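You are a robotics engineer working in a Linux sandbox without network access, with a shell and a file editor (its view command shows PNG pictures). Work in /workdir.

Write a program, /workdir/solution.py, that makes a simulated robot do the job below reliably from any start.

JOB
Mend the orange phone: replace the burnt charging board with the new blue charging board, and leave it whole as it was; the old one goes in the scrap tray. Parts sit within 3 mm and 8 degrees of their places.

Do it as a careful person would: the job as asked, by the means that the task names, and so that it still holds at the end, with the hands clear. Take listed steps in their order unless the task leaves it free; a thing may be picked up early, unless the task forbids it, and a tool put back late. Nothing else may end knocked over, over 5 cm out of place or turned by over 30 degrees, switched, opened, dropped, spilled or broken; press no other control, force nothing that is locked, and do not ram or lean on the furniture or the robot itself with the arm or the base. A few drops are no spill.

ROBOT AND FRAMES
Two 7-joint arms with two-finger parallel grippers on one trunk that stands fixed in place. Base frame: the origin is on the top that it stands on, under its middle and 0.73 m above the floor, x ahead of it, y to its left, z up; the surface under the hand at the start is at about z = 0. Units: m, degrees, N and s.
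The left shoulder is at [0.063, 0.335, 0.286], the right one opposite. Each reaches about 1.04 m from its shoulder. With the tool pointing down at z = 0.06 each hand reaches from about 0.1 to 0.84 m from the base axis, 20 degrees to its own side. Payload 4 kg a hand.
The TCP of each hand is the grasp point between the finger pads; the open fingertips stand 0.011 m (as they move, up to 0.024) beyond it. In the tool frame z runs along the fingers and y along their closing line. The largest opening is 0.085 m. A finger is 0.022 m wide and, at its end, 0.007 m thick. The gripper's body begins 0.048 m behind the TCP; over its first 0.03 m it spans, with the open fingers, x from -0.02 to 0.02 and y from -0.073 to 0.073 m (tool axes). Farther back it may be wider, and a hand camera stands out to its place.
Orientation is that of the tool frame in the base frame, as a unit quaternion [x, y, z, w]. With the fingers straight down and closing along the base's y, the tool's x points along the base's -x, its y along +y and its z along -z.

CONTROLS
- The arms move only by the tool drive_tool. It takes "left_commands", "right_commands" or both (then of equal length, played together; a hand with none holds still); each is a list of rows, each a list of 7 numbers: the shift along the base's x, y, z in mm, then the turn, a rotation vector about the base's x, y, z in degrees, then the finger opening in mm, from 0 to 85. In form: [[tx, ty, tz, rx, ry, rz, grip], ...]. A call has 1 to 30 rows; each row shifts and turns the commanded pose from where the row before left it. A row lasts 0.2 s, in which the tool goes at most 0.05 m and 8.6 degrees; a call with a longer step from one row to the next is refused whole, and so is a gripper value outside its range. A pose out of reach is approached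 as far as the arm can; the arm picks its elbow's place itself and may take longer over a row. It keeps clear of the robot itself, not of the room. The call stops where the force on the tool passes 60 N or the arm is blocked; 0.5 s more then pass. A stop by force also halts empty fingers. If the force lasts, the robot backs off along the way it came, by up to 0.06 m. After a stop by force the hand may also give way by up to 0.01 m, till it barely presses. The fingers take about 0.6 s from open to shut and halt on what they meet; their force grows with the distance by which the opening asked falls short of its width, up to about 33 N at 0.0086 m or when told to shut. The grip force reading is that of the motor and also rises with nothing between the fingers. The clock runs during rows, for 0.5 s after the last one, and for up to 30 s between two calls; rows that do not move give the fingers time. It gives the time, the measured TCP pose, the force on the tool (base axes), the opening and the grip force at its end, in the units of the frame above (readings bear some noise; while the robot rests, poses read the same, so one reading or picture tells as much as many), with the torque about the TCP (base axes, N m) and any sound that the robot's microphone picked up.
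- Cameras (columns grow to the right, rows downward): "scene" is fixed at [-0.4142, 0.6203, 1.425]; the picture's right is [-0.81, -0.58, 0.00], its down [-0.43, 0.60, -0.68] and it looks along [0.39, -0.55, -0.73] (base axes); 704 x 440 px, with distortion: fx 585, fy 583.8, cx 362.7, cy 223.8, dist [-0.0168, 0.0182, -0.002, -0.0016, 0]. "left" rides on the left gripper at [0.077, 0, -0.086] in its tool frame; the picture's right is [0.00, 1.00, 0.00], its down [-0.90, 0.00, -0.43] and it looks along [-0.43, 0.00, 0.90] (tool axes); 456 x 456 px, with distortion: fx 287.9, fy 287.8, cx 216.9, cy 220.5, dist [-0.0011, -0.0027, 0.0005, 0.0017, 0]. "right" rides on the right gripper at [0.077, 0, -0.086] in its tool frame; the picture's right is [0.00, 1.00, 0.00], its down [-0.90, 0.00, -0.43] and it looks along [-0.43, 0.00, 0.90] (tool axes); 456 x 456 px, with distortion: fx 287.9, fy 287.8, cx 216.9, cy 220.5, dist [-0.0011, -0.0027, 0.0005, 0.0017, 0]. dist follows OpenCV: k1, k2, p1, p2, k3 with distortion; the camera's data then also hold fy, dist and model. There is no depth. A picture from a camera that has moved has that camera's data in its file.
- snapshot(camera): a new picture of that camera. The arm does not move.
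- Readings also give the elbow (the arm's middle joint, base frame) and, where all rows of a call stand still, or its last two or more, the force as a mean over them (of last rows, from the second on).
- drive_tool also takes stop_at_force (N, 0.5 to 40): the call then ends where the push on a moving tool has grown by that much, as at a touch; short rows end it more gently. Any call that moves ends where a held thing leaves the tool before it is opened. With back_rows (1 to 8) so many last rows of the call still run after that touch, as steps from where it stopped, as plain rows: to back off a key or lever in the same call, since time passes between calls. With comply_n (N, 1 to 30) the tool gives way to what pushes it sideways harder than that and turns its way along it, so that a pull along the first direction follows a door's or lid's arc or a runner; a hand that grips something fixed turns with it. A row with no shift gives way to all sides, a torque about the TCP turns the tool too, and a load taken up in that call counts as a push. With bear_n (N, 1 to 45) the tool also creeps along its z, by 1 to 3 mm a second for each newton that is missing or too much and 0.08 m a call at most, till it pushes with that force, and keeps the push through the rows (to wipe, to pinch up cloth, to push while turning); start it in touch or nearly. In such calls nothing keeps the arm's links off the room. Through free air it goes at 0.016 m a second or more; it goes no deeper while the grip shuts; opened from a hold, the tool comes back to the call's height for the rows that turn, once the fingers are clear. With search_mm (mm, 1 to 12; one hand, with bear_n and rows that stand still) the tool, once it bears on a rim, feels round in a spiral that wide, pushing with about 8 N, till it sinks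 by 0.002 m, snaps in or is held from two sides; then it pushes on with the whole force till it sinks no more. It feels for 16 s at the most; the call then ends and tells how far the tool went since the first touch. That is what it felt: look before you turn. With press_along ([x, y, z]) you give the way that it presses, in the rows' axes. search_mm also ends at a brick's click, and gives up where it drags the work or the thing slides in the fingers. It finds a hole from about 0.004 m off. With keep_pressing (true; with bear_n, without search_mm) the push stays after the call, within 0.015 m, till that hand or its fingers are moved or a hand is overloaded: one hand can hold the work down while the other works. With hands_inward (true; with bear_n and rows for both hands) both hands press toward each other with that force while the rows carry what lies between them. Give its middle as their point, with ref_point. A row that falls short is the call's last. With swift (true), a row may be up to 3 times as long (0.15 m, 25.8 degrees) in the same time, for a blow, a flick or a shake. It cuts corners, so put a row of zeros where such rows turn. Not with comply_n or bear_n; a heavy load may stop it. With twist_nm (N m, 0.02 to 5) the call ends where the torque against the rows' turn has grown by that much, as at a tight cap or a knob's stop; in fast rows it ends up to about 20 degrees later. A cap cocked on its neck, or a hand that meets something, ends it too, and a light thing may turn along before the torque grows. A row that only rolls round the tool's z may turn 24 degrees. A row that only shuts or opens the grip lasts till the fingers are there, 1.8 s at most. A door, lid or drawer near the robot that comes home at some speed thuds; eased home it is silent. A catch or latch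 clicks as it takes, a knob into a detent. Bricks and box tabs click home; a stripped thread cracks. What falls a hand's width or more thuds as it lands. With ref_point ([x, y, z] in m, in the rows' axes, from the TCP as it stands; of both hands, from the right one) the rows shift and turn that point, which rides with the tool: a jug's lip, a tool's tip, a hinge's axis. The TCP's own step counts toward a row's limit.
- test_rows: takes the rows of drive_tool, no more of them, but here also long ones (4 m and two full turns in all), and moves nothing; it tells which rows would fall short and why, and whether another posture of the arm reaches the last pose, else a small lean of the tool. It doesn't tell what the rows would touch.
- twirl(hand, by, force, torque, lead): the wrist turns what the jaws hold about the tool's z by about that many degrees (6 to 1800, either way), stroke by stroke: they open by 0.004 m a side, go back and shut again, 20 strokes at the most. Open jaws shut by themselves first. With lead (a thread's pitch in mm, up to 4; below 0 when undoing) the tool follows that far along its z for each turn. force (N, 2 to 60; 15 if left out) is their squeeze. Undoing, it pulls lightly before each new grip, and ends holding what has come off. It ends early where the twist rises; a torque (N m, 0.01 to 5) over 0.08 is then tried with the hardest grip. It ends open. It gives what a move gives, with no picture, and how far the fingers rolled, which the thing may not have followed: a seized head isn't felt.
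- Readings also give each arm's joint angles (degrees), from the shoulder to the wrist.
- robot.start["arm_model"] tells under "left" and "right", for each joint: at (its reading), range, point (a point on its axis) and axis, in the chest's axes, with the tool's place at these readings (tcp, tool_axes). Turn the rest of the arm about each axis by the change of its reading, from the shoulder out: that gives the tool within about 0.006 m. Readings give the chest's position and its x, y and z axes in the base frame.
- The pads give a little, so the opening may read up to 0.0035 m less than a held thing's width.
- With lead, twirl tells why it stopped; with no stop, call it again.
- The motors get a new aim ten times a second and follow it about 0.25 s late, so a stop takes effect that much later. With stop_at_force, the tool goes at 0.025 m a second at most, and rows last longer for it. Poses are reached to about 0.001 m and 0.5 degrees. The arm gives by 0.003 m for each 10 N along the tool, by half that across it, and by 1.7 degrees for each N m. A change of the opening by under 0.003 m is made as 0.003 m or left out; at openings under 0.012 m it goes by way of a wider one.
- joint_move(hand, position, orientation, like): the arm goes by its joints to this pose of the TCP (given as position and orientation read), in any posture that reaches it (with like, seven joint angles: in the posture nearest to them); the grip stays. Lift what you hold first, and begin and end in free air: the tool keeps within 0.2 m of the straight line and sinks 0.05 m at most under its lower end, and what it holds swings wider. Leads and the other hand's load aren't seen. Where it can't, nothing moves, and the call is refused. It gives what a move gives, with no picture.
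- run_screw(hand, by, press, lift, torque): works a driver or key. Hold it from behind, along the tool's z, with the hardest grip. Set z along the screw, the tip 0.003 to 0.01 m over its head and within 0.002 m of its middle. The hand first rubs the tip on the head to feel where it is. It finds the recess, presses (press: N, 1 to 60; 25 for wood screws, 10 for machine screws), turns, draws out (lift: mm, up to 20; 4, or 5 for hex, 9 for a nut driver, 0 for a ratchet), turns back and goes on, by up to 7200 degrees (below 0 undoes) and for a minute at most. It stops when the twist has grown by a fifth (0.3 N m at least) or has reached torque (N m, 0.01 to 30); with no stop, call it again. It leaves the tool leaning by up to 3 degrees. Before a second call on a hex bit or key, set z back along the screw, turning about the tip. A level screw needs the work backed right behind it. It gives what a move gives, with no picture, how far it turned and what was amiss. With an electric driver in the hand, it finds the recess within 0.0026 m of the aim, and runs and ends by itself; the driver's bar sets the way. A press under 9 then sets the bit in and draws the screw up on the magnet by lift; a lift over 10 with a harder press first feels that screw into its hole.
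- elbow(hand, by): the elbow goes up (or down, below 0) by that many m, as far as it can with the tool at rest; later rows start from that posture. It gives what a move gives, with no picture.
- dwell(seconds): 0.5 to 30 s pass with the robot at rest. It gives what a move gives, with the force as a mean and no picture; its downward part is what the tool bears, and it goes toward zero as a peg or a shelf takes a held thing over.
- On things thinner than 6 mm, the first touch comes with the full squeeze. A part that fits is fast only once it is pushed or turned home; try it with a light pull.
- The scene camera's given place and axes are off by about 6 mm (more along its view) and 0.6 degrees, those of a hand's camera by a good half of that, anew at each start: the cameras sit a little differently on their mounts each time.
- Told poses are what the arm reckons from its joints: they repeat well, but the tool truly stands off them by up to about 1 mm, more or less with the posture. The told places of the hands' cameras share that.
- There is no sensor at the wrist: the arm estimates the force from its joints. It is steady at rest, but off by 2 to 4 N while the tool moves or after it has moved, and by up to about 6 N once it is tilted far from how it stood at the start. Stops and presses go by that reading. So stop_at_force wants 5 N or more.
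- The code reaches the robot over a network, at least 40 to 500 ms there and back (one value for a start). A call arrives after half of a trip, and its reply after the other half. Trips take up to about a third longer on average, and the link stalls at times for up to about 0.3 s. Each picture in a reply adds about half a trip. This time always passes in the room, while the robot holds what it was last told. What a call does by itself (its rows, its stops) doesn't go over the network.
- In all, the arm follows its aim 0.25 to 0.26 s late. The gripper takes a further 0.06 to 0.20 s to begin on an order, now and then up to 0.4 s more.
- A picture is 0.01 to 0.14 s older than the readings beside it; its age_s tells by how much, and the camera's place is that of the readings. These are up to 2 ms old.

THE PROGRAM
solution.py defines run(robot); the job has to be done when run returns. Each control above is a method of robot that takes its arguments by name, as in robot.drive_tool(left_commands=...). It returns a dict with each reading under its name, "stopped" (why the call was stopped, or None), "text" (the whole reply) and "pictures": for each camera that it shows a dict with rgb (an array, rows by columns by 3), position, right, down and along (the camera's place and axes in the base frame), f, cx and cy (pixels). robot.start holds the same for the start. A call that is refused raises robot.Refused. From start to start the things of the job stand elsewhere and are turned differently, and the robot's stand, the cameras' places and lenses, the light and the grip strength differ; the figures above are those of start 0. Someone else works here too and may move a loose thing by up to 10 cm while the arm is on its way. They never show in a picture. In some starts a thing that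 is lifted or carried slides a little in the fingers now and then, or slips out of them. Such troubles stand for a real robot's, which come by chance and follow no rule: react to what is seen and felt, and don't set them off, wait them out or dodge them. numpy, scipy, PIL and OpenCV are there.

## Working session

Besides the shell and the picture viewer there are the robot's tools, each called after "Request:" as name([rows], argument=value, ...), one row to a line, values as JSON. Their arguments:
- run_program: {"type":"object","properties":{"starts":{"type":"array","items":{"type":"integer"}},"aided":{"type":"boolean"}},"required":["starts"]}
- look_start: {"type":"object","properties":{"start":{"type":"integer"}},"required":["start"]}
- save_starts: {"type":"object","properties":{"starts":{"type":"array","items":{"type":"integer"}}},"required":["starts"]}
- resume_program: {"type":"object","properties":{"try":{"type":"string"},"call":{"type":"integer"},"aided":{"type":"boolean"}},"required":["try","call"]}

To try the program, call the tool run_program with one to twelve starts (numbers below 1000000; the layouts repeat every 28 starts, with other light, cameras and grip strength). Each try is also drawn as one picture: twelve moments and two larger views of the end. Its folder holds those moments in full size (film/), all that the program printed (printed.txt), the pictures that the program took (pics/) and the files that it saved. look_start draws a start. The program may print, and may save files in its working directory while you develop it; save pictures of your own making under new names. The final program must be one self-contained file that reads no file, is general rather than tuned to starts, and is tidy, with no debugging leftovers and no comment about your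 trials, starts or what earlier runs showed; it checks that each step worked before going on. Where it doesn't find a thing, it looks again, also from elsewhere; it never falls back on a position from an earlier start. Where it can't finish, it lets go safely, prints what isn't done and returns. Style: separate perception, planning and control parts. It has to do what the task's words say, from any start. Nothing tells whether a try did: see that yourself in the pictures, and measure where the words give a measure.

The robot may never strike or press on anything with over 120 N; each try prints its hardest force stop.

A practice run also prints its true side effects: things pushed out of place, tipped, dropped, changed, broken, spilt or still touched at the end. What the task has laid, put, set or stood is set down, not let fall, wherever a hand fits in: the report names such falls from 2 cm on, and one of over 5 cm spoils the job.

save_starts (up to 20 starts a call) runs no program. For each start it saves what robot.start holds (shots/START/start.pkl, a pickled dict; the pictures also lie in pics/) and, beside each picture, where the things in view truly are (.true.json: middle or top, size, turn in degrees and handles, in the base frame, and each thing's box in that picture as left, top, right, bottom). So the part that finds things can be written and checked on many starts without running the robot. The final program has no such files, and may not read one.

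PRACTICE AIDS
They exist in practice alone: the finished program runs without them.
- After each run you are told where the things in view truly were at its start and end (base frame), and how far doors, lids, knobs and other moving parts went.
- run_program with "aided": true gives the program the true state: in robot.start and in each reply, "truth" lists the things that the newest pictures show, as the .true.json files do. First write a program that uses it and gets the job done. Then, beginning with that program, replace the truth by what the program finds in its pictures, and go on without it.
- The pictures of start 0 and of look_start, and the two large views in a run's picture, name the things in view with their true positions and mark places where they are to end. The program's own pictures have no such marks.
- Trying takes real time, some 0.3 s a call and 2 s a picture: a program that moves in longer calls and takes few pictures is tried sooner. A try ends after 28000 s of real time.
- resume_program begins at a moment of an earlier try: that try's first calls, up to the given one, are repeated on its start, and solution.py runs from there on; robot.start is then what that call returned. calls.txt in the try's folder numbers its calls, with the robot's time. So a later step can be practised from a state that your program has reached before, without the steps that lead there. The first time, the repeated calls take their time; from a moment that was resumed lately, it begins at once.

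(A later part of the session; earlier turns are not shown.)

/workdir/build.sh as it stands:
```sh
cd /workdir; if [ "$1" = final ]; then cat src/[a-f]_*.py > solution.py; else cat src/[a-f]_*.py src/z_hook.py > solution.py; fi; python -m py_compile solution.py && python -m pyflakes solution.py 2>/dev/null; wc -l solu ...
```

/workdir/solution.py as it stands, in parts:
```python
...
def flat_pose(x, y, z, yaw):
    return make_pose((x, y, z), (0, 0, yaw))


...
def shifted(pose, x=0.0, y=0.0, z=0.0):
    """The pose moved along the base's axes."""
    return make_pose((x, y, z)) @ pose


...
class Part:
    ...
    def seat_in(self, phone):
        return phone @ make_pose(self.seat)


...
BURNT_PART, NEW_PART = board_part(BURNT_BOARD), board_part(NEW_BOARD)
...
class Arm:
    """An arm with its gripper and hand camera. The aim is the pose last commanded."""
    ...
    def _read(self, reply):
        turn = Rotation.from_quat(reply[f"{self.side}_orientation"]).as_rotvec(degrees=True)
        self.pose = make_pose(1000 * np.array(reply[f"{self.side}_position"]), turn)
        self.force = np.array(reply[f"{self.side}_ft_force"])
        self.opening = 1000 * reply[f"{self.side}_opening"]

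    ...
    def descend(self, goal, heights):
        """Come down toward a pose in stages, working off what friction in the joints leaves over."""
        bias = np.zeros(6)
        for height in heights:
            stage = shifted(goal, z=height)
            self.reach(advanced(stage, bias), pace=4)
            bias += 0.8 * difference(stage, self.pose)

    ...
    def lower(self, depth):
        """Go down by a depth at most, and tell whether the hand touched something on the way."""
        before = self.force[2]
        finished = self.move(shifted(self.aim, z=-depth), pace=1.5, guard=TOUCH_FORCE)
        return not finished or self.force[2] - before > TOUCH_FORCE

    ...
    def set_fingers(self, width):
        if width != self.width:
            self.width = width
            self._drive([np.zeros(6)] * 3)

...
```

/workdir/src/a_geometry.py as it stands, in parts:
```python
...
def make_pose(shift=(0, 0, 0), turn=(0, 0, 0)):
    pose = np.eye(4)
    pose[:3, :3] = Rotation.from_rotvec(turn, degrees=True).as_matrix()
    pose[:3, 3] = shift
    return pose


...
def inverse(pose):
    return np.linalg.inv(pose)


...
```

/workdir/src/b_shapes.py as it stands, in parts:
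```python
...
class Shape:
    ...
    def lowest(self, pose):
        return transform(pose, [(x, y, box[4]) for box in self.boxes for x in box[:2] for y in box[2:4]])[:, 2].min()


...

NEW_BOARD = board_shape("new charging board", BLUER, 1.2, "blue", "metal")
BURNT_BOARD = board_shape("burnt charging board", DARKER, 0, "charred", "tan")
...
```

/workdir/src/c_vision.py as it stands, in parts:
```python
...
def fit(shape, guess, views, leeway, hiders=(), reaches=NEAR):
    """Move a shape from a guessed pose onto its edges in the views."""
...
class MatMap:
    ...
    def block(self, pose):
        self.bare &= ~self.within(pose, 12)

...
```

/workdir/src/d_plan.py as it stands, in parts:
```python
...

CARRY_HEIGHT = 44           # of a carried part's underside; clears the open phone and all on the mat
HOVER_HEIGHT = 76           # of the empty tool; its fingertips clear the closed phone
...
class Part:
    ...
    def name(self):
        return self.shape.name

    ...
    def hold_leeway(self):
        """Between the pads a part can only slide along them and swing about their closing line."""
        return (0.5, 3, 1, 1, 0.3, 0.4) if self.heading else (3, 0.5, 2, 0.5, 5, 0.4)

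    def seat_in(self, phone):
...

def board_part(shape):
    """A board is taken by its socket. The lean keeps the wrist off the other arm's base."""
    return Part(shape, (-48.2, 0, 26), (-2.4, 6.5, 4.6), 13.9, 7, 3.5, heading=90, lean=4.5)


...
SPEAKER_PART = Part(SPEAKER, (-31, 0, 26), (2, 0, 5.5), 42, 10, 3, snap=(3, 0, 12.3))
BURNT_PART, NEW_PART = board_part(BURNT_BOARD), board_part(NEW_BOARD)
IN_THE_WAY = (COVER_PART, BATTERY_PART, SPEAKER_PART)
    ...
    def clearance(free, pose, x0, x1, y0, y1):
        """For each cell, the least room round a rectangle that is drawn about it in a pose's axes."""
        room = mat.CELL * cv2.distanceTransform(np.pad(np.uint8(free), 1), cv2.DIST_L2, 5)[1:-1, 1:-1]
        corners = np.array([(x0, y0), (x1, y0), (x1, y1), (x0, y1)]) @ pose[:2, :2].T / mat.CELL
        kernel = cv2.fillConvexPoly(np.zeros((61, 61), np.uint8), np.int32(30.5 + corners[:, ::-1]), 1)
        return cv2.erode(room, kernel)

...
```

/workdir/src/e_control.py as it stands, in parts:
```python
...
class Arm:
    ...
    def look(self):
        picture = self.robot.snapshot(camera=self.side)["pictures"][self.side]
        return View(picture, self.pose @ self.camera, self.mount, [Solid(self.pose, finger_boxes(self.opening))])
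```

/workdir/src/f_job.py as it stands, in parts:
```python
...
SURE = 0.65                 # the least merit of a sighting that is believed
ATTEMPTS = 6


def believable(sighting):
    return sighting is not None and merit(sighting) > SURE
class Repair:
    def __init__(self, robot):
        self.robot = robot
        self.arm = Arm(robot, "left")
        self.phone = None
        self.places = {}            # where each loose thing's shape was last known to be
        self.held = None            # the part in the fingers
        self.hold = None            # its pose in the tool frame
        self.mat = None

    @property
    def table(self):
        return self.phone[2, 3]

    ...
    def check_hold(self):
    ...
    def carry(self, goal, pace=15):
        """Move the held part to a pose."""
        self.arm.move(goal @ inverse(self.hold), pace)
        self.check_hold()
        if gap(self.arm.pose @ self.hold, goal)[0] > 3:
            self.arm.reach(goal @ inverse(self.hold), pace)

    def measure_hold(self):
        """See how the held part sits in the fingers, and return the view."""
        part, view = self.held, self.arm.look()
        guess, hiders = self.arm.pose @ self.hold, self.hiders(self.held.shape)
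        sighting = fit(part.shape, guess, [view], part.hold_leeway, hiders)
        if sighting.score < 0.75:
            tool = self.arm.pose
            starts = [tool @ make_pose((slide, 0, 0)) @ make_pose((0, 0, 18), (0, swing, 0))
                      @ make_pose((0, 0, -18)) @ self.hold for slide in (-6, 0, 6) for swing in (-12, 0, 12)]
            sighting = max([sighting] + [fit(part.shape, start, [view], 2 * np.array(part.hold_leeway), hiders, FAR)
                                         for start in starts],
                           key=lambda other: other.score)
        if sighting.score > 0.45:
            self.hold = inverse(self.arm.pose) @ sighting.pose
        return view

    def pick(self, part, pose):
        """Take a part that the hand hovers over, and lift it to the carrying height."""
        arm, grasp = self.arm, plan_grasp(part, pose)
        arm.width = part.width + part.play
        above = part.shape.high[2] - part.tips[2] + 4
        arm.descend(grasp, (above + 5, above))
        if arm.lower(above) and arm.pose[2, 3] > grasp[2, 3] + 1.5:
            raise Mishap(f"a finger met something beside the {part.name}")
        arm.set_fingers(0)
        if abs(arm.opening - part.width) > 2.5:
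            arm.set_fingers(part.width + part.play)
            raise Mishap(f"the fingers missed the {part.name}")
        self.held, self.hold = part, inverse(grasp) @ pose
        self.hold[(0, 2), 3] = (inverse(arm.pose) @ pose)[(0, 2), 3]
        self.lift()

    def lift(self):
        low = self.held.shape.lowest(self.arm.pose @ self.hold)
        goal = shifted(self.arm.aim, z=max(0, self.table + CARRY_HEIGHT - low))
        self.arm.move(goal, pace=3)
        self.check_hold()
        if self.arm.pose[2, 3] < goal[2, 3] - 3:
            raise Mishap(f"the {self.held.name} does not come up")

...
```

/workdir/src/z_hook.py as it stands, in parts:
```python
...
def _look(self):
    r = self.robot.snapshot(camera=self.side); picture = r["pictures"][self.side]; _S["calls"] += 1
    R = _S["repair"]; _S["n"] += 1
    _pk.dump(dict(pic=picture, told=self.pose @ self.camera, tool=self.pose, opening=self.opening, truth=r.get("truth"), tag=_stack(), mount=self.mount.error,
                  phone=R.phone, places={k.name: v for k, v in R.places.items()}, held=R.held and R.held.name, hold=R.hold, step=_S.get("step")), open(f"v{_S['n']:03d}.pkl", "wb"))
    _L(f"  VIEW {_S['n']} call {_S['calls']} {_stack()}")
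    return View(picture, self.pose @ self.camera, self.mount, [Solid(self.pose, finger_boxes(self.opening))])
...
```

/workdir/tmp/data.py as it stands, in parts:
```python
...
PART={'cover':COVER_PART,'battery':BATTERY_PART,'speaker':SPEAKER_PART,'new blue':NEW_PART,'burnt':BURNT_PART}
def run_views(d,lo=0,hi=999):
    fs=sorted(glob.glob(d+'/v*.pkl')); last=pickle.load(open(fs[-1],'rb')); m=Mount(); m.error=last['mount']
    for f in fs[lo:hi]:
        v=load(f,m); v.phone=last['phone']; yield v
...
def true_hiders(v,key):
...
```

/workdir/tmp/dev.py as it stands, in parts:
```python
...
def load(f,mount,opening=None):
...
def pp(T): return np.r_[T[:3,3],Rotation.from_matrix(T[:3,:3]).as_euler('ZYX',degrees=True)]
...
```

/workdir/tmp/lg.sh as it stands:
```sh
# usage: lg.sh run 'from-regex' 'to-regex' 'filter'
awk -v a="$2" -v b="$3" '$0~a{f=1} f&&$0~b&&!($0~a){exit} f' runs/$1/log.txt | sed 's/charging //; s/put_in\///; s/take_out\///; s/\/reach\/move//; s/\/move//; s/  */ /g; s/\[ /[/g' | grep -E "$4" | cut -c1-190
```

```bash
cd /workdir && ls runs/018_start12 && cat runs/018_start12/out.txt; cat runs/018_start12/printed.txt; sh tmp/lg.sh 017_start12 "STEP scrap" "STEP put_in new" "." | head -60
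```

```text
calls.txt
film
film.png
out.txt
printed.txt
solution.py
[ 144.58233181 -266.7839874    54.91145399]
20.9 -1.5 False [-0.3  0.3 -1.2] [ 2.6  0.5 -0.7] -> [-0.1  0.2  0.2] [ 0.3 -1.1  1.8] 14.4
20.9 -1 False [ 0.6  0.6 -0.7] [ 2.8  0.4 -0.9] -> [-0.3  0.4  0.2] [0.6 1.3 1.5] 14.0
20.9 -0.5 False [ 0.8  0.7 -0.1] [ 3.2  0.4 -1.9] -> [-0.3  0.4  0.6] [1.5 2.  0.5] 14.0
20.9 0 False [-0.4  0.4  0.8] [1.9 0.4 0.1] -> [-0.3  0.4  0.9] [2.4 0.4 1. ] 14.0
20.9 0.5 False [ 0.1 -0.   0.7] [ 1.1 -1.2  0.4] -> [ 0.  -0.   0.8] [ 0.5 -0.4  2.1] 14.0
20.9 1 False [-0.1 -0.2  1.4] [ 3.6  0.4 -0.7] -> [ 0.5 -0.8  3.9] [2.7 0.7 2.4] 0.0
20.9 1.5 False [-0.4 -0.5  1.5] [2.  0.8 0.8] -> [ 1.  -0.3  4. ] [2.9 0.  1.1] 0.0
20.9 -1 False [ 0.  -0.5 -1.2] [ 2.7 -0.1 -1. ] -> [-1.2 -0.6  0.2] [1.7 1.7 1.6] 14.4
20.9 -0.5 False [ 0.  -0.4 -0.4] [ 1.3 -0.2  0.2] -> [ 0.1 -0.1  0.4] [ 2.6  1.  -0.5] 14.0
20.9 0 False [-0.2  0.7 -0.1] [ 2.5  0.3 -1.5] -> [-0.2  0.7  0.2] [ 1.9 -0.2  0.5] 14.0
20.9 0.5 False [-0.2  0.5  0.2] [1.1 1.7 0.5] -> [-0.1  0.6  1. ] [1.5 1.4 2.1] 14.0
18 -1.5 False [ 0.1 -0.  -0.6] [ 2.3 -1.8 -3.2] -> [-0.2 -0.3  0.4] [-1.2  1.9  0.3] 14.4
18 -1 False [ 0.   0.7 -0.6] [-0.3  1.  -0.3] -> [-0.6  0.6  0.3] [-0.9 -0.7 -0.2] 14.0
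18 -0.5 False [ 0.1  0.1 -0.1] [ 1.8  0.3 -0.6] -> [-0.2 -0.1  0.3] [2.2 0.8 1.2] 14.0
18 0 False [0.1 0.2 0.3] [ 0.6  0.2 -0.5] -> [0.  0.2 0.3] [ 0.2  0.4 -0.6] 14.0
18 0.5 False [0.2 0.4 0.4] [ 2.6  1.5 -0.6] -> [1.7 0.4 4. ] [ 1.5  0.3 -0.1] 0.0
18 1 False [ 0.1 -0.3  0.9] [ 0.3  1.6 -1.7] -> [ 0.  -0.4  1.2] [-0.1  1.5 -1.2] 14.0
18 1.5 False [ 0.3 -0.2  1.8] [ 3.9  0.8 -1.1] -> [2.6 0.7 3.9] [1.3 1.7 0.7] 0.0
18 -1 False [-0.6  0.1 -1.1] [1.7 0.  0.3] -> [-0.2 -0.   0.2] [1.9 0.1 2. ] 14.4
18 -0.5 False [ 0.  -0.3 -0.3] [ 3.2  1.1 -0.9] -> [-0.3 -0.   0.1] [ 2.3 -0.6  2.3] 14.0
18 0 False [ 0.1 -0.1  0.4] [ 3.3  3.1 -2.2] -> [ 0.1 -0.2  0.4] [ 2.7  2.6 -2.2] 14.0
18 0.5 False [-0.4  0.1  1. ] [ 3.3 -0.4 -1.5] -> [-0.2  0.2  0.9] [ 3.1  0.2 -0.4] 14.0
STEP scrap burnt board
 83 t155 scrap/find_tray/find/survey p[194.4 -151.3 250.2] h0.0 F[2. 1.1 -0.2] o85.2 
 VIEW 25 call 84 scrap/find_tray/find/survey/look_at_mat
 merit 0.99 1.00 search_view
 >> search_view ('scrap tray', ([321.08, -195.31, -0.01, -62.47, -0.01, -0. ]))
 85 t161 scrap/fetch p[143.8 -266.8 75.5] h90.1 F[0.6 0.3 0.7] o20.4 
 86 t162 scrap/fetch/pick/descend p[143.9 -267. 67.4] h90.0 F[1.7 -0.9 -1.9] o20.4 
 87 t164 scrap/fetch/pick/descend p[144.6 -266.2 62.6] h90.1 F[1.9 0.8 -0.5] o20.4 
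 88 t165 scrap/fetch/pick/lower p[144.8 -266. 54.6] h90.1 F[0.6 2.2 -0.4] o20.4 
 89 t167 scrap/fetch/pick/set_fingers p[145.4 -266.6 58.6] h90.1 F[2.6 1.1 6.1] o0.0 
 90 t169 scrap/fetch/pick/set_fingers p[145.2 -266.5 58.5] h89.9 F[2.2 -1.2 -1.1] o20.8 
 !! FAIL scrap the fingers missed the burnt board
 91 t170 scrap/find_tray/find/survey/rise p[144.6 -266.5 75.8] h89.9 F[2.9 1. -0.8] o20.8 
 92 t174 scrap/find_tray/find/survey p[194.9 -150.9 249.8] h-0.3 F[3.1 -0.5 1.1] o85.2 
 VIEW 26 call 93 scrap/find_tray/find/survey/look_at_mat
 merit 0.99 1.00 search_view
 >> search_view ('scrap tray', ([321.15, -195.78, -0.02, 117.45, -0. , -0. ]))
 94 t179 scrap/fetch p[144.5 -266.6 75.8] h90.0 F[3.4 -1. -1. ] o20.8 
 95 t181 scrap/fetch/pick/descend p[144.6 -266.9 67.5] h90.0 F[0.7 -0.3 0.8] o20.8 
 96 t182 scrap/fetch/pick/descend p[144.5 -266.4 62.6] h90.0 F[2.9 -0.8 -0.7] o20.8 
 97 t184 scrap/fetch/pick/lower p[144.7 -266.1 54.4] h90.0 F[2.7 2.5 -1.2] o20.8 
 98 t185 scrap/fetch/pick/set_fingers p[144.4 -266.3 55.1] h90.4 F[0.9 3.1 1.4] o14.0 
 99 t188 scrap/fetch/pick/lift p[144.3 -266.3 72.7] h90.4 F[2. 1. -1.] o14.0 
 100 t191 scrap/carry p[319.1 -186.6 72.7] h90.0 F[0.5 2.4 -0.2] o14.0 
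 VIEW 27 call 101 scrap
 102 t193 scrap/set_down/carry p[317.4 -187.7 72.4] h90.0 F[1.8 0.9 -0.2] o14.0 
 103 t199 scrap/set_down/lower p[317.6 -188.6 33. ] h89.9 F[0.9 0. -0.5] o14.0 stopped in row 30 F 
 104 t201 scrap/set_down/release/set_fingers p[317.7 -187.4 33.3] h89.9 F[3.3 1. -0.7] o20.8 
 105 t203 scrap/set_down/release/rise p[317.6 -188. 76.6] h89.9 F[2. 1.3 -1.2] o20.8 
 106 t205 scrap/locate/inspect p[318.1 -153.6 101.1] h89.9 F[3.5 2.2 -0.9] o36.0 
 VIEW 28 call 107 scrap/locate/inspect
 108 t206 scrap/locate/inspect p[318.4 -187.6 76.2] h89.9 F[2.8 0.8 -1.8] o36.0 
 VIEW 29 call 109 scrap/locate/inspect
 merit 0.97 1.00 inspect
 >> inspect ('burnt board', ([320.41, -196.78, 3.67, 0.48, 0. , 0.01]), 'seat', ([173.74, 77.63, -22.18, 0.22, -0.02, 0.07]))
 110 t210 scrap/find_tray/find/survey p[194.6 -150.3 250. ] h0.1 F[2.4 2.6 0.3] o85.2 
 VIEW 30 call 111 scrap/find_tray/find/survey/look_at_mat
 merit 0.99 1.00 search_view
 >> search_view ('scrap tray', ([320.91, -196.11, -0.02, -62.52, -0. , -0. ]))
```

```bash
cd /workdir && cat src/[a-e]_*.py > solution.py && cat >> solution.py <<'EOF'

def run(robot):
    arm = Arm.__new__(Arm); arm.robot, arm.side, arm.snaps = robot, "left", 0
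    arm._read(robot.start); arm.aim, arm.width = arm.pose, 21
    out = open("out.txt","w",buffering=1)
    seat = BURNT_PART.seat_in(flat_pose(195.22,-274.97,-0.03,0.26))
    grasp = seat @ BURNT_PART.grasp
    op = 20.9
    for stages in ((12, 0), (9, 0), (0,)):
        for dz, dx, dy in ((1,0,0),(1.5,0,0),(2,0,0),(1,1,0),(1,-1,0),(-1,1.5,0),(-1,-1.5,0),(-0.3,0.3,0.8),(-0.3,0.3,0.8),(-1.5,0,1.5)):
            arm.width = op
            g = shifted(grasp, dx, dy, dz)
            arm.descend(g, (13, 8))
            t = arm.lower(8); p0 = arm.pose[:3,3] - grasp[:3,3]; f0 = arm.force
            res = []
            for s in stages:
                arm.set_fingers(s)
                res += [(arm.pose[:3,3]-grasp[:3,3]).round(1), round(arm.opening,1)]
            print(stages, dz, dx, dy, t, p0.round(1), "->", *res, arm.force, file=out)
            arm.set_fingers(op)
EOF
```

```text
(no output)
```

Request:
resume_program(try="017_start12", call=85)

```text
start 12: the program ran to its end; ended at 438 s after 170 calls; force stops 0; side effects: none; picture: runs/019_start12/film.png
truly, at the start (base frame, m): new blue charging board middle [0.207, -0.168, 0.018], turned -109.0 degrees; orange back cover middle [0.195, -0.275, 0.034], turned -90.0 degrees; scrap top [0.32, -0.196, 0.004], turned -63.0 degrees; leaflet middle [0.538, -0.155, 0.133], turned -89.0 degrees; steel barrel middle [0.24, 0.085, 0.037], turned -90.0 degrees; scrap tray middle [0.32, -0.196, 0.009], turned -63.0 degrees; green round cell middle [0.242, -0.496, 0.037], turned -90.0 degrees; green round cell middle [0.242, -0.54, 0.037], turned -90.0 degrees; brass nozzle middle [0.42, 0.13, 0.019], turned -90.0 degrees; knurled ring nut middle [0.33, 0.145, 0.014], turned -90.0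 degrees; green round cell middle [0.242, -0.584, 0.037], turned -90.0 degrees; green round cell middle [0.198, -0.496, 0.037], turned -90.0 degrees; white rest block middle [0.207, -0.168, 0.007], turned -109.0 degrees; leaflet middle [0.464, -0.73, 0.133], turned -90.0 degrees; mica sleeve middle [0.24, 0.155, 0.025], turned -90.0 degrees; wooden cell block middle [0.22, -0.54, 0.008], turned -90.0 degrees
truly, at the end (base frame, m): new blue charging board middle [0.207, -0.168, 0.018], turned -109.0 degrees; thick battery pack middle [0.134, -0.176, 0.005], turned -90.0 degrees; speaker module middle [0.28, -0.095, 0.006], turned -90.0 degrees; orange back cover middle [0.168, -0.092, 0.008], turned -90.0 degrees; burnt charging board middle [0.147, -0.275, 0.03], turned -90.0 degrees; scrap top [0.32, -0.196, 0.004], turned -63.0 degrees; white rest block middle [0.207, -0.168, 0.007], turned -109.0 degrees; scrap tray middle [0.32, -0.196, 0.009], turned -63.0 degrees; yellow cell spacer middle [0.065, -0.48, 0.011], turned -90.0 degrees; green round cell middle [0.198, -0.496, 0.037], turned -90.0 degrees; green round cell middle [0.242, -0.496, 0.037], turned -90.0 degrees; green round cell middle [0.198, -0.54, 0.037], turned -90.0 degrees; wooden cell block middle [0.22, -0.54, 0.008], turned -90.0 degrees; green round cell middle [0.242, -0.54, 0.037], turned -90.0 degrees; green round cell middle [0.198, -0.584, 0.037], turned -90.0 degrees; green round cell middle [0.242, -0.584, 0.037], turned -90.0 degrees
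```

```bash
cd /workdir && cat runs/019_start12/out.txt
```

```text
(12, 0) 1 0 0 False [ 0.5 -0.2  0.6] -> [ 0.9 -0.9  4.1] 12.4 [ 0.7 -1.1  3.9] 0.0 [2.7 0.1 4.4]
(12, 0) 1.5 0 0 False [0.4 0.6 1.6] -> [-1.6 -0.9  4.5] 12.4 [-1.6 -0.9  4.4] 0.0 [ 1.8  0.8 -0.9]
(12, 0) 2 0 0 False [-0.3 -0.1  2.6] -> [-0.2 -0.5  4. ] 12.0 [-0.6 -0.3  4. ] 0.0 [2.3 2.9 2.9]
(12, 0) 1 1 0 False [1.1 0.4 1.3] -> [ 3.1 -0.4  4.4] 12.0 [ 3.2 -0.4  4.2] 0.0 [ 2.   0.2 -1.3]
(12, 0) 1 -1 0 False [-0.7  0.2  1.2] -> [-0.3  0.1  1.1] 14.0 [-0.3  0.1  1.1] 14.0 [ 1.7  3.1 -0.5]
(12, 0) -1 1.5 0 False [ 1.3 -0.  -0.7] -> [ 0.2 -0.2  0.4] 14.0 [ 0.1 -0.3  0.5] 14.0 [-0.3  1.7  1.2]
(12, 0) -1 -1.5 0 False [-2.  -0.4 -0.7] -> [-1.5 -0.3 -0.4] 14.8 [-0.9 -0.2  0.4] 14.0 [3.3 2.9 2.8]
(12, 0) -0.3 0.3 0.8 False [-0.4  1.  -0.5] -> [0.2 0.7 0.6] 14.0 [0.2 0.7 0.6] 14.0 [1.1 1.1 1.9]
(12, 0) -0.3 0.3 0.8 False [ 0.2  0.7 -0.7] -> [-0.2  0.8  0.6] 14.0 [-0.2  0.8  0.6] 14.0 [ 1.5 -0.4 -1.8]
(12, 0) -1.5 0 1.5 False [ 0.3  2.  -2.2] -> [-1.3  1.6 -1.4] 15.6 [-1.5  1.3 -0.6] 14.0 [-0.1  0.6  0.5]
(9, 0) 1 0 0 False [-0.4 -0.3  1. ] -> [ 1.3 -1.3  4.8] 7.2 [ 0.3 -0.9  4.1] 0.0 [2.3 1.4 5.2]
(9, 0) 1.5 0 0 False [0.2 0.5 1.6] -> [ 0.8 -0.2  4.4] 12.8 [ 0.7 -0.2  4.3] 0.0 [ 3.5  2.9 -1.3]
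(9, 0) 2 0 0 False [-0.2 -0.3  1.6] -> [ 0.4 -0.8  4.6] 12.0 [ 0.4 -0.7  4.4] 0.0 [ 0.3  1.6 -2. ]
(9, 0) 1 1 0 False [1.1 0.6 1.4] -> [ 0.6 -1.4  4.4] 8.4 [ 0.5 -1.4  4.3] 0.0 [ 0.8  1.6 -0.4]
(9, 0) 1 -1 0 False [-0.9  0.4  1. ] -> [ 1.  -1.1  5.2] 12.0 [ 1.  -1.1  4.9] 0.0 [3.6 0.6 0.8]
(9, 0) -1 1.5 0 False [ 1.6  0.3 -0.7] -> [0.1 0.3 0.4] 14.0 [0.  0.4 0.4] 14.0 [-0.3  1.1  1.6]
(9, 0) -1 -1.5 0 False [-1.5 -0.  -0.6] -> [-0.7 -0.3  0.3] 14.0 [-0.8 -0.3  0.3] 14.0 [3.  0.9 1.7]
(9, 0) -0.3 0.3 0.8 False [ 0.5  0.7 -0.4] -> [-0.1  0.4  0.5] 14.0 [-0.1  0.4  0.5] 14.0 [1.  2.4 0.1]
(9, 0) -0.3 0.3 0.8 False [0.6 0.7 0.3] -> [ 1.6 -0.6  4.3] 8.0 [ 0.5 -0.6  3.8] 0.0 [ 1.1 -0.2  4.2]
(9, 0) -1.5 0 1.5 False [-0.3  1.2 -2.1] -> [-0.1  1.1  0.5] 14.4 [-0.4  1.1  0.5] 14.4 [1.1 4.2 2.9]
(0,) 1 0 0 False [-0.3 -0.2  0.8] -> [ 2.5 -0.2  4. ] 0.0 [4.2 1.  5.5]
(0,) 1.5 0 0 False [ 0.3 -0.   1.5] -> [-0.1 -0.6  4. ] 0.0 [0.2 1.8 3.3]
(0,) 2 0 0 False [0.2 0.5 2.3] -> [0.4 0.1 3.9] 0.0 [3.7 0.2 3.6]
(0,) 1 1 0 False [1.  0.6 1.2] -> [ 1.6 -0.3  4.1] 0.0 [2.5 0.6 2.7]
(0,) 1 -1 0 False [-0.5 -0.7  1. ] -> [-0.5 -0.5  1.5] 14.0 [ 0.2  1.2 -1.4]
(0,) -1 1.5 0 False [ 1.6 -0.3 -0.6] -> [ 0.1 -0.5  0.4] 14.0 [-1.   3.8  2. ]
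(0,) -1 -1.5 0 False [-1.2  0.3 -0.5] -> [-0.6  0.1  0.4] 14.0 [4.2 0.8 0.4]
(0,) -0.3 0.3 0.8 False [ 0.5  1.2 -0.5] -> [0.3 0.6 3.8] 0.0 [1.3 0.7 5.3]
(0,) -0.3 0.3 0.8 False [0.3 0.2 0.1] -> [-0.1  0.4  0.4] 14.0 [0.2 2.  0.7]
(0,) -1.5 0 1.5 False [ 0.1  1.2 -1. ] -> [-0.1  0.8  0.3] 14.0 [1.3 2.2 2.4]
```

```bash
cd /workdir && cat tmp/data.py tmp/dev.py tmp/lg.sh; python - <<'EOF'
import pickle,glob
for f in sorted(glob.glob('runs/017_start7/v*.pkl')):
    v=pickle.load(open(f,'rb'))
    if 'measure_hold' in v['tag']:
        print(f, v['tag'], v['held']); 
print([t for t in v['truth'] if 'cover' in t['name']])
EOF
```

```text
exec(open('tmp/dev.py').read())
KEY={'cover':(COVER,8),'battery':(BATTERY,5),'speaker':(SPEAKER,6.15),'new blue':(NEW_BOARD,4.3),'burnt':(BURNT_BOARD,4.3),'tray':(TRAY,9)}
PART={'cover':COVER_PART,'battery':BATTERY_PART,'speaker':SPEAKER_PART,'new blue':NEW_PART,'burnt':BURNT_PART}
def run_views(d,lo=0,hi=999):
    fs=sorted(glob.glob(d+'/v*.pkl')); last=pickle.load(open(fs[-1],'rb')); m=Mount(); m.error=last['mount']
    for f in fs[lo:hi]:
        v=load(f,m); v.phone=last['phone']; yield v
def true_pose(v,key):
    """true pose (rounded), z snapped to the run's levels; None if tilted or in the air"""
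    for t in v.truth or []:
        if key in t['name'] and 'centre' in t:
            c=np.array(t['centre'])*1000; z=c[2]-KEY[key][1]
            yaw=t['yaw']+(0 if key=='tray' else 90)
            if t.get('tilt',0)>1: return None
            lv=[l for l in (0,3.7,14,26,27.4) if abs(l-z)<0.9]
            if not lv: return None
            l=27.4 if key=='battery' and z>20 else 26 if z>20 else lv[0]
            return flat_pose(c[0],c[1],l+v.phone[2,3],yaw)
def true_hiders(v,key):
    H=[Solid(v.phone,OPEN_PHONE.boxes)]
    for k in KEY:
        if k!=key and k!='tray':
            P=true_pose(v,k)
            if P is not None: H.append(Solid(P,KEY[k][0].boxes))
    for name,P in v.d['places'].items():
        for k,(s,_) in KEY.items():
            if s.name==name and k!=key and k!='tray' and name!=v.d['held'] and truth(v,k) is None: H.append(Solid(P,s.boxes))
    for k,(s,_) in KEY.items():
        if s.name==v.d['held'] and k!=key: H.append(Solid(v.tool@v.d['hold'],s.boxes))
    return H
import sys,glob,pickle,time,os
os.chdir('/workdir')
for f in sorted(glob.glob('src/[a-e]_*.py')): exec(compile(open(f).read(),f,'exec'))
np.set_printoptions(precision=2,suppress=True,linewidth=170)
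NOM=make_pose((77,0,-86),(-20.0,-19.97,88.42))
def load(f,mount,opening=None):
    d=pickle.load(open(f,'rb'))
    if isinstance(d,dict):
        v=View(d['pic'],d['told'],mount,[Solid(d['tool'],finger_boxes(d['opening']))]); v.tool=d['tool']; v.truth=d.get('truth'); v.rgb=d['pic']['rgb']; v.d=d
    else:
        pic,tp,tq,truth=d
        T=make_pose(np.array(tp)*1000,Rotation.from_quat(tq).as_rotvec(degrees=True))
        v=View(pic,T@NOM,mount,[Solid(T,finger_boxes(85 if opening is None else opening))]); v.tool=T; v.truth=truth; v.rgb=pic['rgb']
    v.name=f; return v
def pp(T): return np.r_[T[:3,3],Rotation.from_matrix(T[:3,:3]).as_euler('ZYX',degrees=True)]
def truth(v,key):
    for t in v.truth or []:
        if key in t['name'] and 'centre' in t: return np.r_[np.array(t['centre'])*1000,t['yaw']]
def draw(v,items,S=2,crop=None,hiders=(),mask=False):
    im=cv2.resize(np.ascontiguousarray(v.rgb[...,::-1]),None,fx=S,fy=S,interpolation=cv2.INTER_CUBIC)
    if mask:
        for s in v.hiders:
            for b in s.boxes:
                P=np.array([(x,y,z) for x in b[:2] for y in b[2:4] for z in b[4:]])
                u=((v.project(transform(s.pose,P))+.5)*S).astype(np.int32); cv2.polylines(im,[cv2.convexHull(u)],True,(255,255,0),1)
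    for shape,pose in items:
        m=EdgeMatch(v,shape,pose,2,hiders); u=v.project(transform(pose,m.points)); r=np.full(len(u),9.); r[m.found]=abs(m.misses(pose))
        for a,e in zip(u,r): cv2.circle(im,tuple(np.round((a+.5)*S-.5).astype(int).tolist()),1,(0,255,0) if e<0.7 else (0,255,255) if e<3 else (255,0,255),-1)
    if crop is not None:
        x,y,h=crop; x=int(np.clip(x,h,v.size[0]-h)); y=int(np.clip(y,h,v.size[1]-h)); im=im[int((y-h)*S):int((y+h)*S),int((x-h)*S):int((x+h)*S)].copy()
    cv2.putText(im,'/'.join(v.name.split('/')[-2:])[-38:-4],(3,14),0,0.45,(0,255,255),1)
    return im
def sheet(ims,cols,out='tmp/a.png'):
    h=max(i.shape[0] for i in ims); w=max(i.shape[1] for i in ims)
    ims=[cv2.copyMakeBorder(i,0,h-i.shape[0],0,w-i.shape[1],0) for i in ims]
    while len(ims)%cols: ims.append(np.zeros_like(ims[0]))
    cv2.imwrite(out,np.vstack([np.hstack(ims[i:i+cols]) for i in range(0,len(ims),cols)]))
def mh(m): return np.r_[m.error[:3,3],Rotation.from_matrix(m.error[:3,:3]).as_rotvec(degrees=True)]

def cal(vs,shape=None,z=0):
    shape=shape or CLOSED_PHONE
    ps=[search(shape,v,(195,-275),30,0,leeway=LYING_ANYHOW).pose for v in vs]
    return calibrate(shape,flat_pose(195,-275,z,0),vs,ps)
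def wrap(a): return (a+180)%360-180
# usage: lg.sh run 'from-regex' 'to-regex' 'filter'
awk -v a="$2" -v b="$3" '$0~a{f=1} f&&$0~b&&!($0~a){exit} f' runs/$1/log.txt | sed 's/charging //; s/put_in\///; s/take_out\///; s/\/reach\/move//; s/\/move//; s/  */ /g; s/\[ /[/g' | grep -E "$4" | cut -c1-190
runs/017_start7/v010.pkl take_out/measure_hold back cover
runs/017_start7/v015.pkl take_out/measure_hold back cover
runs/017_start7/v021.pkl take_out/measure_hold battery
runs/017_start7/v027.pkl take_out/measure_hold speaker module
runs/017_start7/v037.pkl put_in/insert/measure_hold new charging board
runs/017_start7/v045.pkl put_in/insert/measure_hold speaker module
runs/017_start7/v050.pkl put_in/insert/measure_hold battery
runs/017_start7/v055.pkl put_in/insert/measure_hold back cover
[{'name': 'orange back cover', 'centre': [0.195, -0.275, 0.034], 'size': [0.056, 0.126, 0.016], 'yaw': -90.0, 'tilt': 0, 'foot_top_z': [0.026, 0.042]}]
```

```bash
cd /workdir && sed -i 's/NEW_BOARD = board_shape("new charging board", BLUER, 1.2,/NEW_BOARD = board_shape("new charging board", BLUER, 0.7,/' src/b_shapes.py && cat > tmp/hold.py <<'EOF'
exec(open('tmp/data.py').read())
def first_holds():
    for d in sorted(glob.glob(sys.argv[1])):
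        seen=set()
        for v in run_views(d):
            k=(v.d['step'],)
            if 'measure_hold' in v.d['tag'] and k not in seen:
                seen.add(k); yield v
parts={p.name:p for p in PART.values()}
keys={p.name:k for k,p in PART.items()}
for v in first_holds():
    part=parts[v.d['held']]; H=true_hiders(v,keys[part.name]); g=v.tool@v.d['hold']
    out=[]
    for lee in ([(0.5,0.2,2,1,0.3,0.4),(0.5,0.2,2,3,0.3,0.4),(0.5,0.5,2,3,0.3,0.4)] if part.heading else [(0.2,0.5,2,0.5,5,0.4),(0.5,0.5,2,0.5,5,0.4),(3,0.5,2,0.5,5,0.4)]):
        s=fit(part.shape,g,[v],lee,H); e=pp(inverse(g)@s.pose)
        out.append(f"{s.score:.2f} {e.round(1)}")
    print(v.name[5:-4],part.name[:7],*out)
EOF
python tmp/hold.py 'runs/017_*'
```

```text
017_start0/v010 back co 0.97 [ 0.1  0.1 -0.  -0.1 -0.1 -0. ] 0.97 [ 0.1  0.1  0.  -0.1 -0.1 -0. ] 0.97 [ 0.1  0.1  0.  -0.1 -0.1 -0. ]
017_start0/v016 battery 0.84 [ 0.   0.1  0.2  0.3  0.3 -0.1] 0.84 [ 0.1  0.1  0.3  0.3  0.3 -0.1] 0.84 [ 0.1  0.1  0.3  0.3  0.3 -0.1]
017_start0/v022 speaker 0.89 [ 0.1  0.2 -0.4  0.1  0.2  0.1] 0.90 [ 0.4  0.2 -0.   0.1 -0.1  0.1] 0.90 [ 0.7  0.2  0.3  0.  -0.4  0.1]
017_start0/v035 new cha 0.85 [-0.2  0.1  0.1  0.  -0.  -0.1] 0.85 [-0.1  0.1  0.1  0.  -0.  -0.1] 0.86 [-0.1  0.3  0.4  0.  -0.  -0. ]
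017_start0/v040 speaker 0.88 [-0.   0.1 -0.  -0.1 -0.1 -0.1] 0.87 [-0.1  0.1 -0.1 -0.1  0.  -0.1] 0.88 [-0.3  0.1 -0.3 -0.1  0.2 -0.1]
017_start0/v045 battery 0.83 [-0.   0.1 -0.2  0.2  0.1 -0. ] 0.83 [-0.1  0.1 -0.2  0.2  0.1 -0. ] 0.83 [-0.1  0.1 -0.2  0.2  0.1 -0. ]
017_start0/v050 back co 0.96 [ 0.1  0.1 -0.1  0.2 -0.2  0.2] 0.96 [ 0.1  0.1 -0.1  0.2 -0.2  0.2] 0.96 [ 0.1  0.1 -0.1  0.2 -0.2  0.2]
017_start12/v010 back co 0.90 [-0.1  0.2  0.1  0.  -0.   0.1] 0.90 [-0.1  0.2  0.1  0.  -0.   0.1] 0.90 [-0.1  0.2  0.1  0.  -0.   0.1]
017_start12/v016 battery 0.78 [-0.   0.2  0.   0.1 -0.1  0.2] 0.78 [-0.   0.2  0.   0.1 -0.1  0.2] 0.78 [-0.   0.2  0.   0.1 -0.1  0.2]
017_start12/v022 speaker 0.88 [ 0.   0.1 -0.3  0.2  0.5 -0. ] 0.88 [ 0.1  0.1 -0.2  0.2  0.4  0. ] 0.86 [0.5 0.1 0.2 0.2 0.3 0. ]
017_start12/v033 new cha 0.97 [-0.1  0.1  0.5  0.1  0.  -0.3] 0.97 [-0.1  0.1  0.5  0.1  0.  -0.3] 0.98 [-0.1  0.3  0.8  0.1  0.  -0.2]
017_start12/v047 speaker 0.84 [-0.1  0.2  0.4  0.6 -0.4  0.2] 0.84 [-0.3  0.2  0.2  0.6 -0.2  0.2] 0.84 [-0.6  0.2 -0.1  0.5 -0.   0.2]
017_start12/v052 battery 0.80 [-0.1  0.2 -0.1  0.3  0.2  0.3] 0.80 [-0.1  0.2 -0.2  0.3  0.2  0.2] 0.80 [-0.1  0.2 -0.2  0.3  0.2  0.2]
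017_start12/v057 back co 0.90 [-0.4  0.2  0.   0.3 -0.2  0.1] 0.91 [-0.5  0.2 -0.   0.3 -0.1  0.1] 0.91 [-0.5  0.2 -0.   0.3 -0.1  0.1]
017_start3/v010 back co 0.94 [ 0.1 -0.1  0.   0.2  0.2 -0.2] 0.94 [ 0.1 -0.1  0.   0.2  0.2 -0.2] 0.94 [ 0.1 -0.1  0.   0.2  0.2 -0.2]
017_start3/v016 battery 0.82 [ 0.1 -0.1 -0.1 -0.   0.3  0. ] 0.82 [ 0.1 -0.1 -0.1 -0.   0.2 -0. ] 0.82 [ 0.1 -0.1 -0.  -0.   0.2 -0. ]
017_start3/v022 speaker 0.83 [ 0.1 -0.1 -0.6 -0.1  1.1  0.1] 0.88 [ 0.8 -0.1  0.  -0.   0.9  0. ] 0.90 [ 1.4 -0.1  0.7  0.1  0.4  0. ]
017_start3/v032 new cha 0.94 [ 0.1  0.1  0.2  0.   0.  -0.8] 0.94 [ 0.1  0.1  0.2  0.   0.  -0.9] 0.96 [ 0.1  0.4  0.6  0.   0.  -0.6]
017_start3/v066 speaker 0.89 [ 0.1 -0.1  0.1  0.1 -0.1  0.2] 0.90 [ 0.4 -0.1  0.4  0.1 -0.2  0.2] 0.90 [ 0.7 -0.1  0.7  0.2 -0.5  0.1]
017_start3/v071 battery 0.83 [ 0.2 -0.1 -0.3  0.1  0.8 -0.3] 0.84 [ 0.5 -0.1 -0.1  0.1  0.7 -0.2] 0.84 [ 0.5 -0.1  0.   0.1  0.6 -0.2]
017_start3/v076 back co 0.96 [ 0.  -0.1  0.1  0.   0.   0.1] 0.96 [ 0.  -0.1  0.1  0.   0.   0.1] 0.96 [ 0.  -0.1  0.1  0.   0.   0.1]
017_start7/v010 back co 0.94 [ 0.1  0.1  0.4 -0.2 -0.1  0.2] 0.94 [ 0.1  0.1  0.4 -0.2 -0.1  0.2] 0.94 [ 0.1  0.1  0.4 -0.2 -0.1  0.2]
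017_start7/v021 battery 0.89 [ 0.1  0.1  0.3 -0.4  0.2 -0. ] 0.89 [ 0.1  0.1  0.4 -0.3  0.2 -0. ] 0.89 [ 0.2  0.1  0.4 -0.4  0.1 -0. ]
017_start7/v027 speaker 0.95 [ 0.1  0.1 -0.1 -0.2  0.  -0.1] 0.96 [ 0.3  0.1  0.1 -0.2 -0.1 -0.1] 0.95 [ 0.6  0.1  0.4 -0.2 -0.3 -0.1]
017_start7/v037 new cha 0.89 [ 0.   0.1 -0.1 -0.  -0.  -0.4] 0.89 [ 0.   0.1 -0.1 -0.  -0.  -0.5] 0.89 [ 0.   0.3  0.2 -0.  -0.  -0.4]
017_start7/v045 speaker 0.94 [-0.   0.1 -1.8 -0.   0.4 -0.1] 0.94 [-0.1  0.1 -1.9 -0.   0.5 -0.1] 0.94 [-0.1  0.1 -1.9 -0.   0.5 -0.1]
017_start7/v050 battery 0.90 [0.1 0.1 0.2 0.1 0.  0. ] 0.90 [ 0.1  0.1  0.3  0.1 -0.   0. ] 0.90 [ 0.1  0.1  0.3  0.1 -0.   0.1]
017_start7/v055 back co 0.95 [-0.   0.   0.5  0.1 -0.2 -0.1] 0.95 [-0.   0.   0.5  0.1 -0.1 -0.1] 0.95 [-0.   0.   0.5  0.1 -0.1 -0.1]
```

```bash
cd /workdir && python - <<'EOF'
import re
def sub(f,a,b,n=1):
    s=open(f).read(); assert s.count(a)>=1,(f,a); open(f,'w').write(s.replace(a,b))
P='src/d_plan.py'; J='src/f_job.py'
sub(P,"CARRY_HEIGHT = 44 ","CARRY_HEIGHT = 47 ")
sub(P,'''        """Between the pads a part can only slide along them and swing about their closing line."""
        return (0.5, 3, 1, 1, 0.3, 0.4) if self.heading else (3, 0.5, 2, 0.5, 5, 0.4)
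''','''        """Between the pads a part tends only to sink and to swing about their closing line."""
        return np.array((0.5, 0.25, 2, 3, 0.4, 0.4) if self.heading else (0.3, 0.5, 2, 0.4, 4, 0.4))
''')
sub(P,'''def board_part(shape):
    """A board is taken by its socket. The lean keeps the wrist off the other arm's base."""
    return Part(shape, (-48.2, 0, 26), (-2.4, 6.5, 4.6), 13.9, 7, 3.5, heading=90, lean=4.5)
''','''def board_part(shape, height):
    """A board is taken low down by its socket. The lean keeps the wrist off the other arm's base."""
    return Part(shape, (-48.2, 0, 26), (-2.4, 6.5, height), 13.9, 7, 3.5, heading=90, lean=4.5)
''')
sub(P,"board_part(BURNT_BOARD), board_part(NEW_BOARD)","board_part(BURNT_BOARD, 3.1), board_part(NEW_BOARD, 3.6)")
s=open(J).read()
a=s.index("    def measure_hold(self):"); b=s.index("    def pick(self")
s=s[:a]+'''    def measure_hold(self):
        """See how far the held part has slid in the fingers since it was taken, and return the view."""
        part, view, tool = self.held, self.arm.look(), self.arm.pose
        hiders = self.hiders(part.shape)
        sighting = fit(part.shape, tool @ self.first_hold, [view], part.hold_leeway, hiders)
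        if sighting.score < 0.75:
            slid = max((fit(part.shape, tool @ slide @ self.first_hold, [view], 2 * part.hold_leeway, hiders)
                        for slide in SLIDES), key=lambda other: other.score)
            if slid.score > sighting.score + 0.1:
                sighting = slid
        if sighting.score > 0.45:
            self.hold = inverse(tool) @ sighting.pose
        return view

'''+s[b:]
open(J,'w').write(s)
sub(J,'''        self.hold[(0, 2), 3] = (inverse(arm.pose) @ pose)[(0, 2), 3]
''','''        self.hold[(0, 2), 3] = (inverse(arm.pose) @ pose)[(0, 2), 3]
        self.first_hold = self.hold
''')
sub(J,'''        self.hold = None            # its pose in the tool frame
''','''        self.hold = None            # its pose in the tool frame
        self.first_hold = None      # the same at the moment when it was taken
''')
sub(J,'''ATTEMPTS = 6
''','''ATTEMPTS = 6
SLIDES = [make_pose((0, 0, 20 + drop), (0, swing, 0)) @ make_pose((0, 0, -20))
          for drop in (0, 3, 6, 9) for swing in (-16, -8, 0, 8, 16)]
''')
sub(J,'''        self.check_hold()
        if part.shape.lowest(self.arm.pose @ self.hold) > self.table + highest:
            self.mat.block(spot)
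''','''        self.check_hold()
        if self.clearance() > highest:
            self.measure_hold()
        if self.clearance() > highest:
            self.mat.block(spot)
''')
sub(J,'''    def lift(self):
        low = self.held.shape.lowest(self.arm.pose @ self.hold)
        goal = shifted(self.arm.aim, z=max(0, self.table + CARRY_HEIGHT - low))
''','''    def clearance(self):
        """How high the held part is above the table."""
        return self.held.shape.lowest(self.arm.pose @ self.hold) - self.table

    def lift(self):
        goal = shifted(self.arm.aim, z=max(0, CARRY_HEIGHT - self.clearance()))
''')
sub('src/z_hook.py','hold=R.hold,','hold=R.hold, first_hold=R.first_hold,')
EOF
sh build.sh
```

```text
1235 solution.py
```

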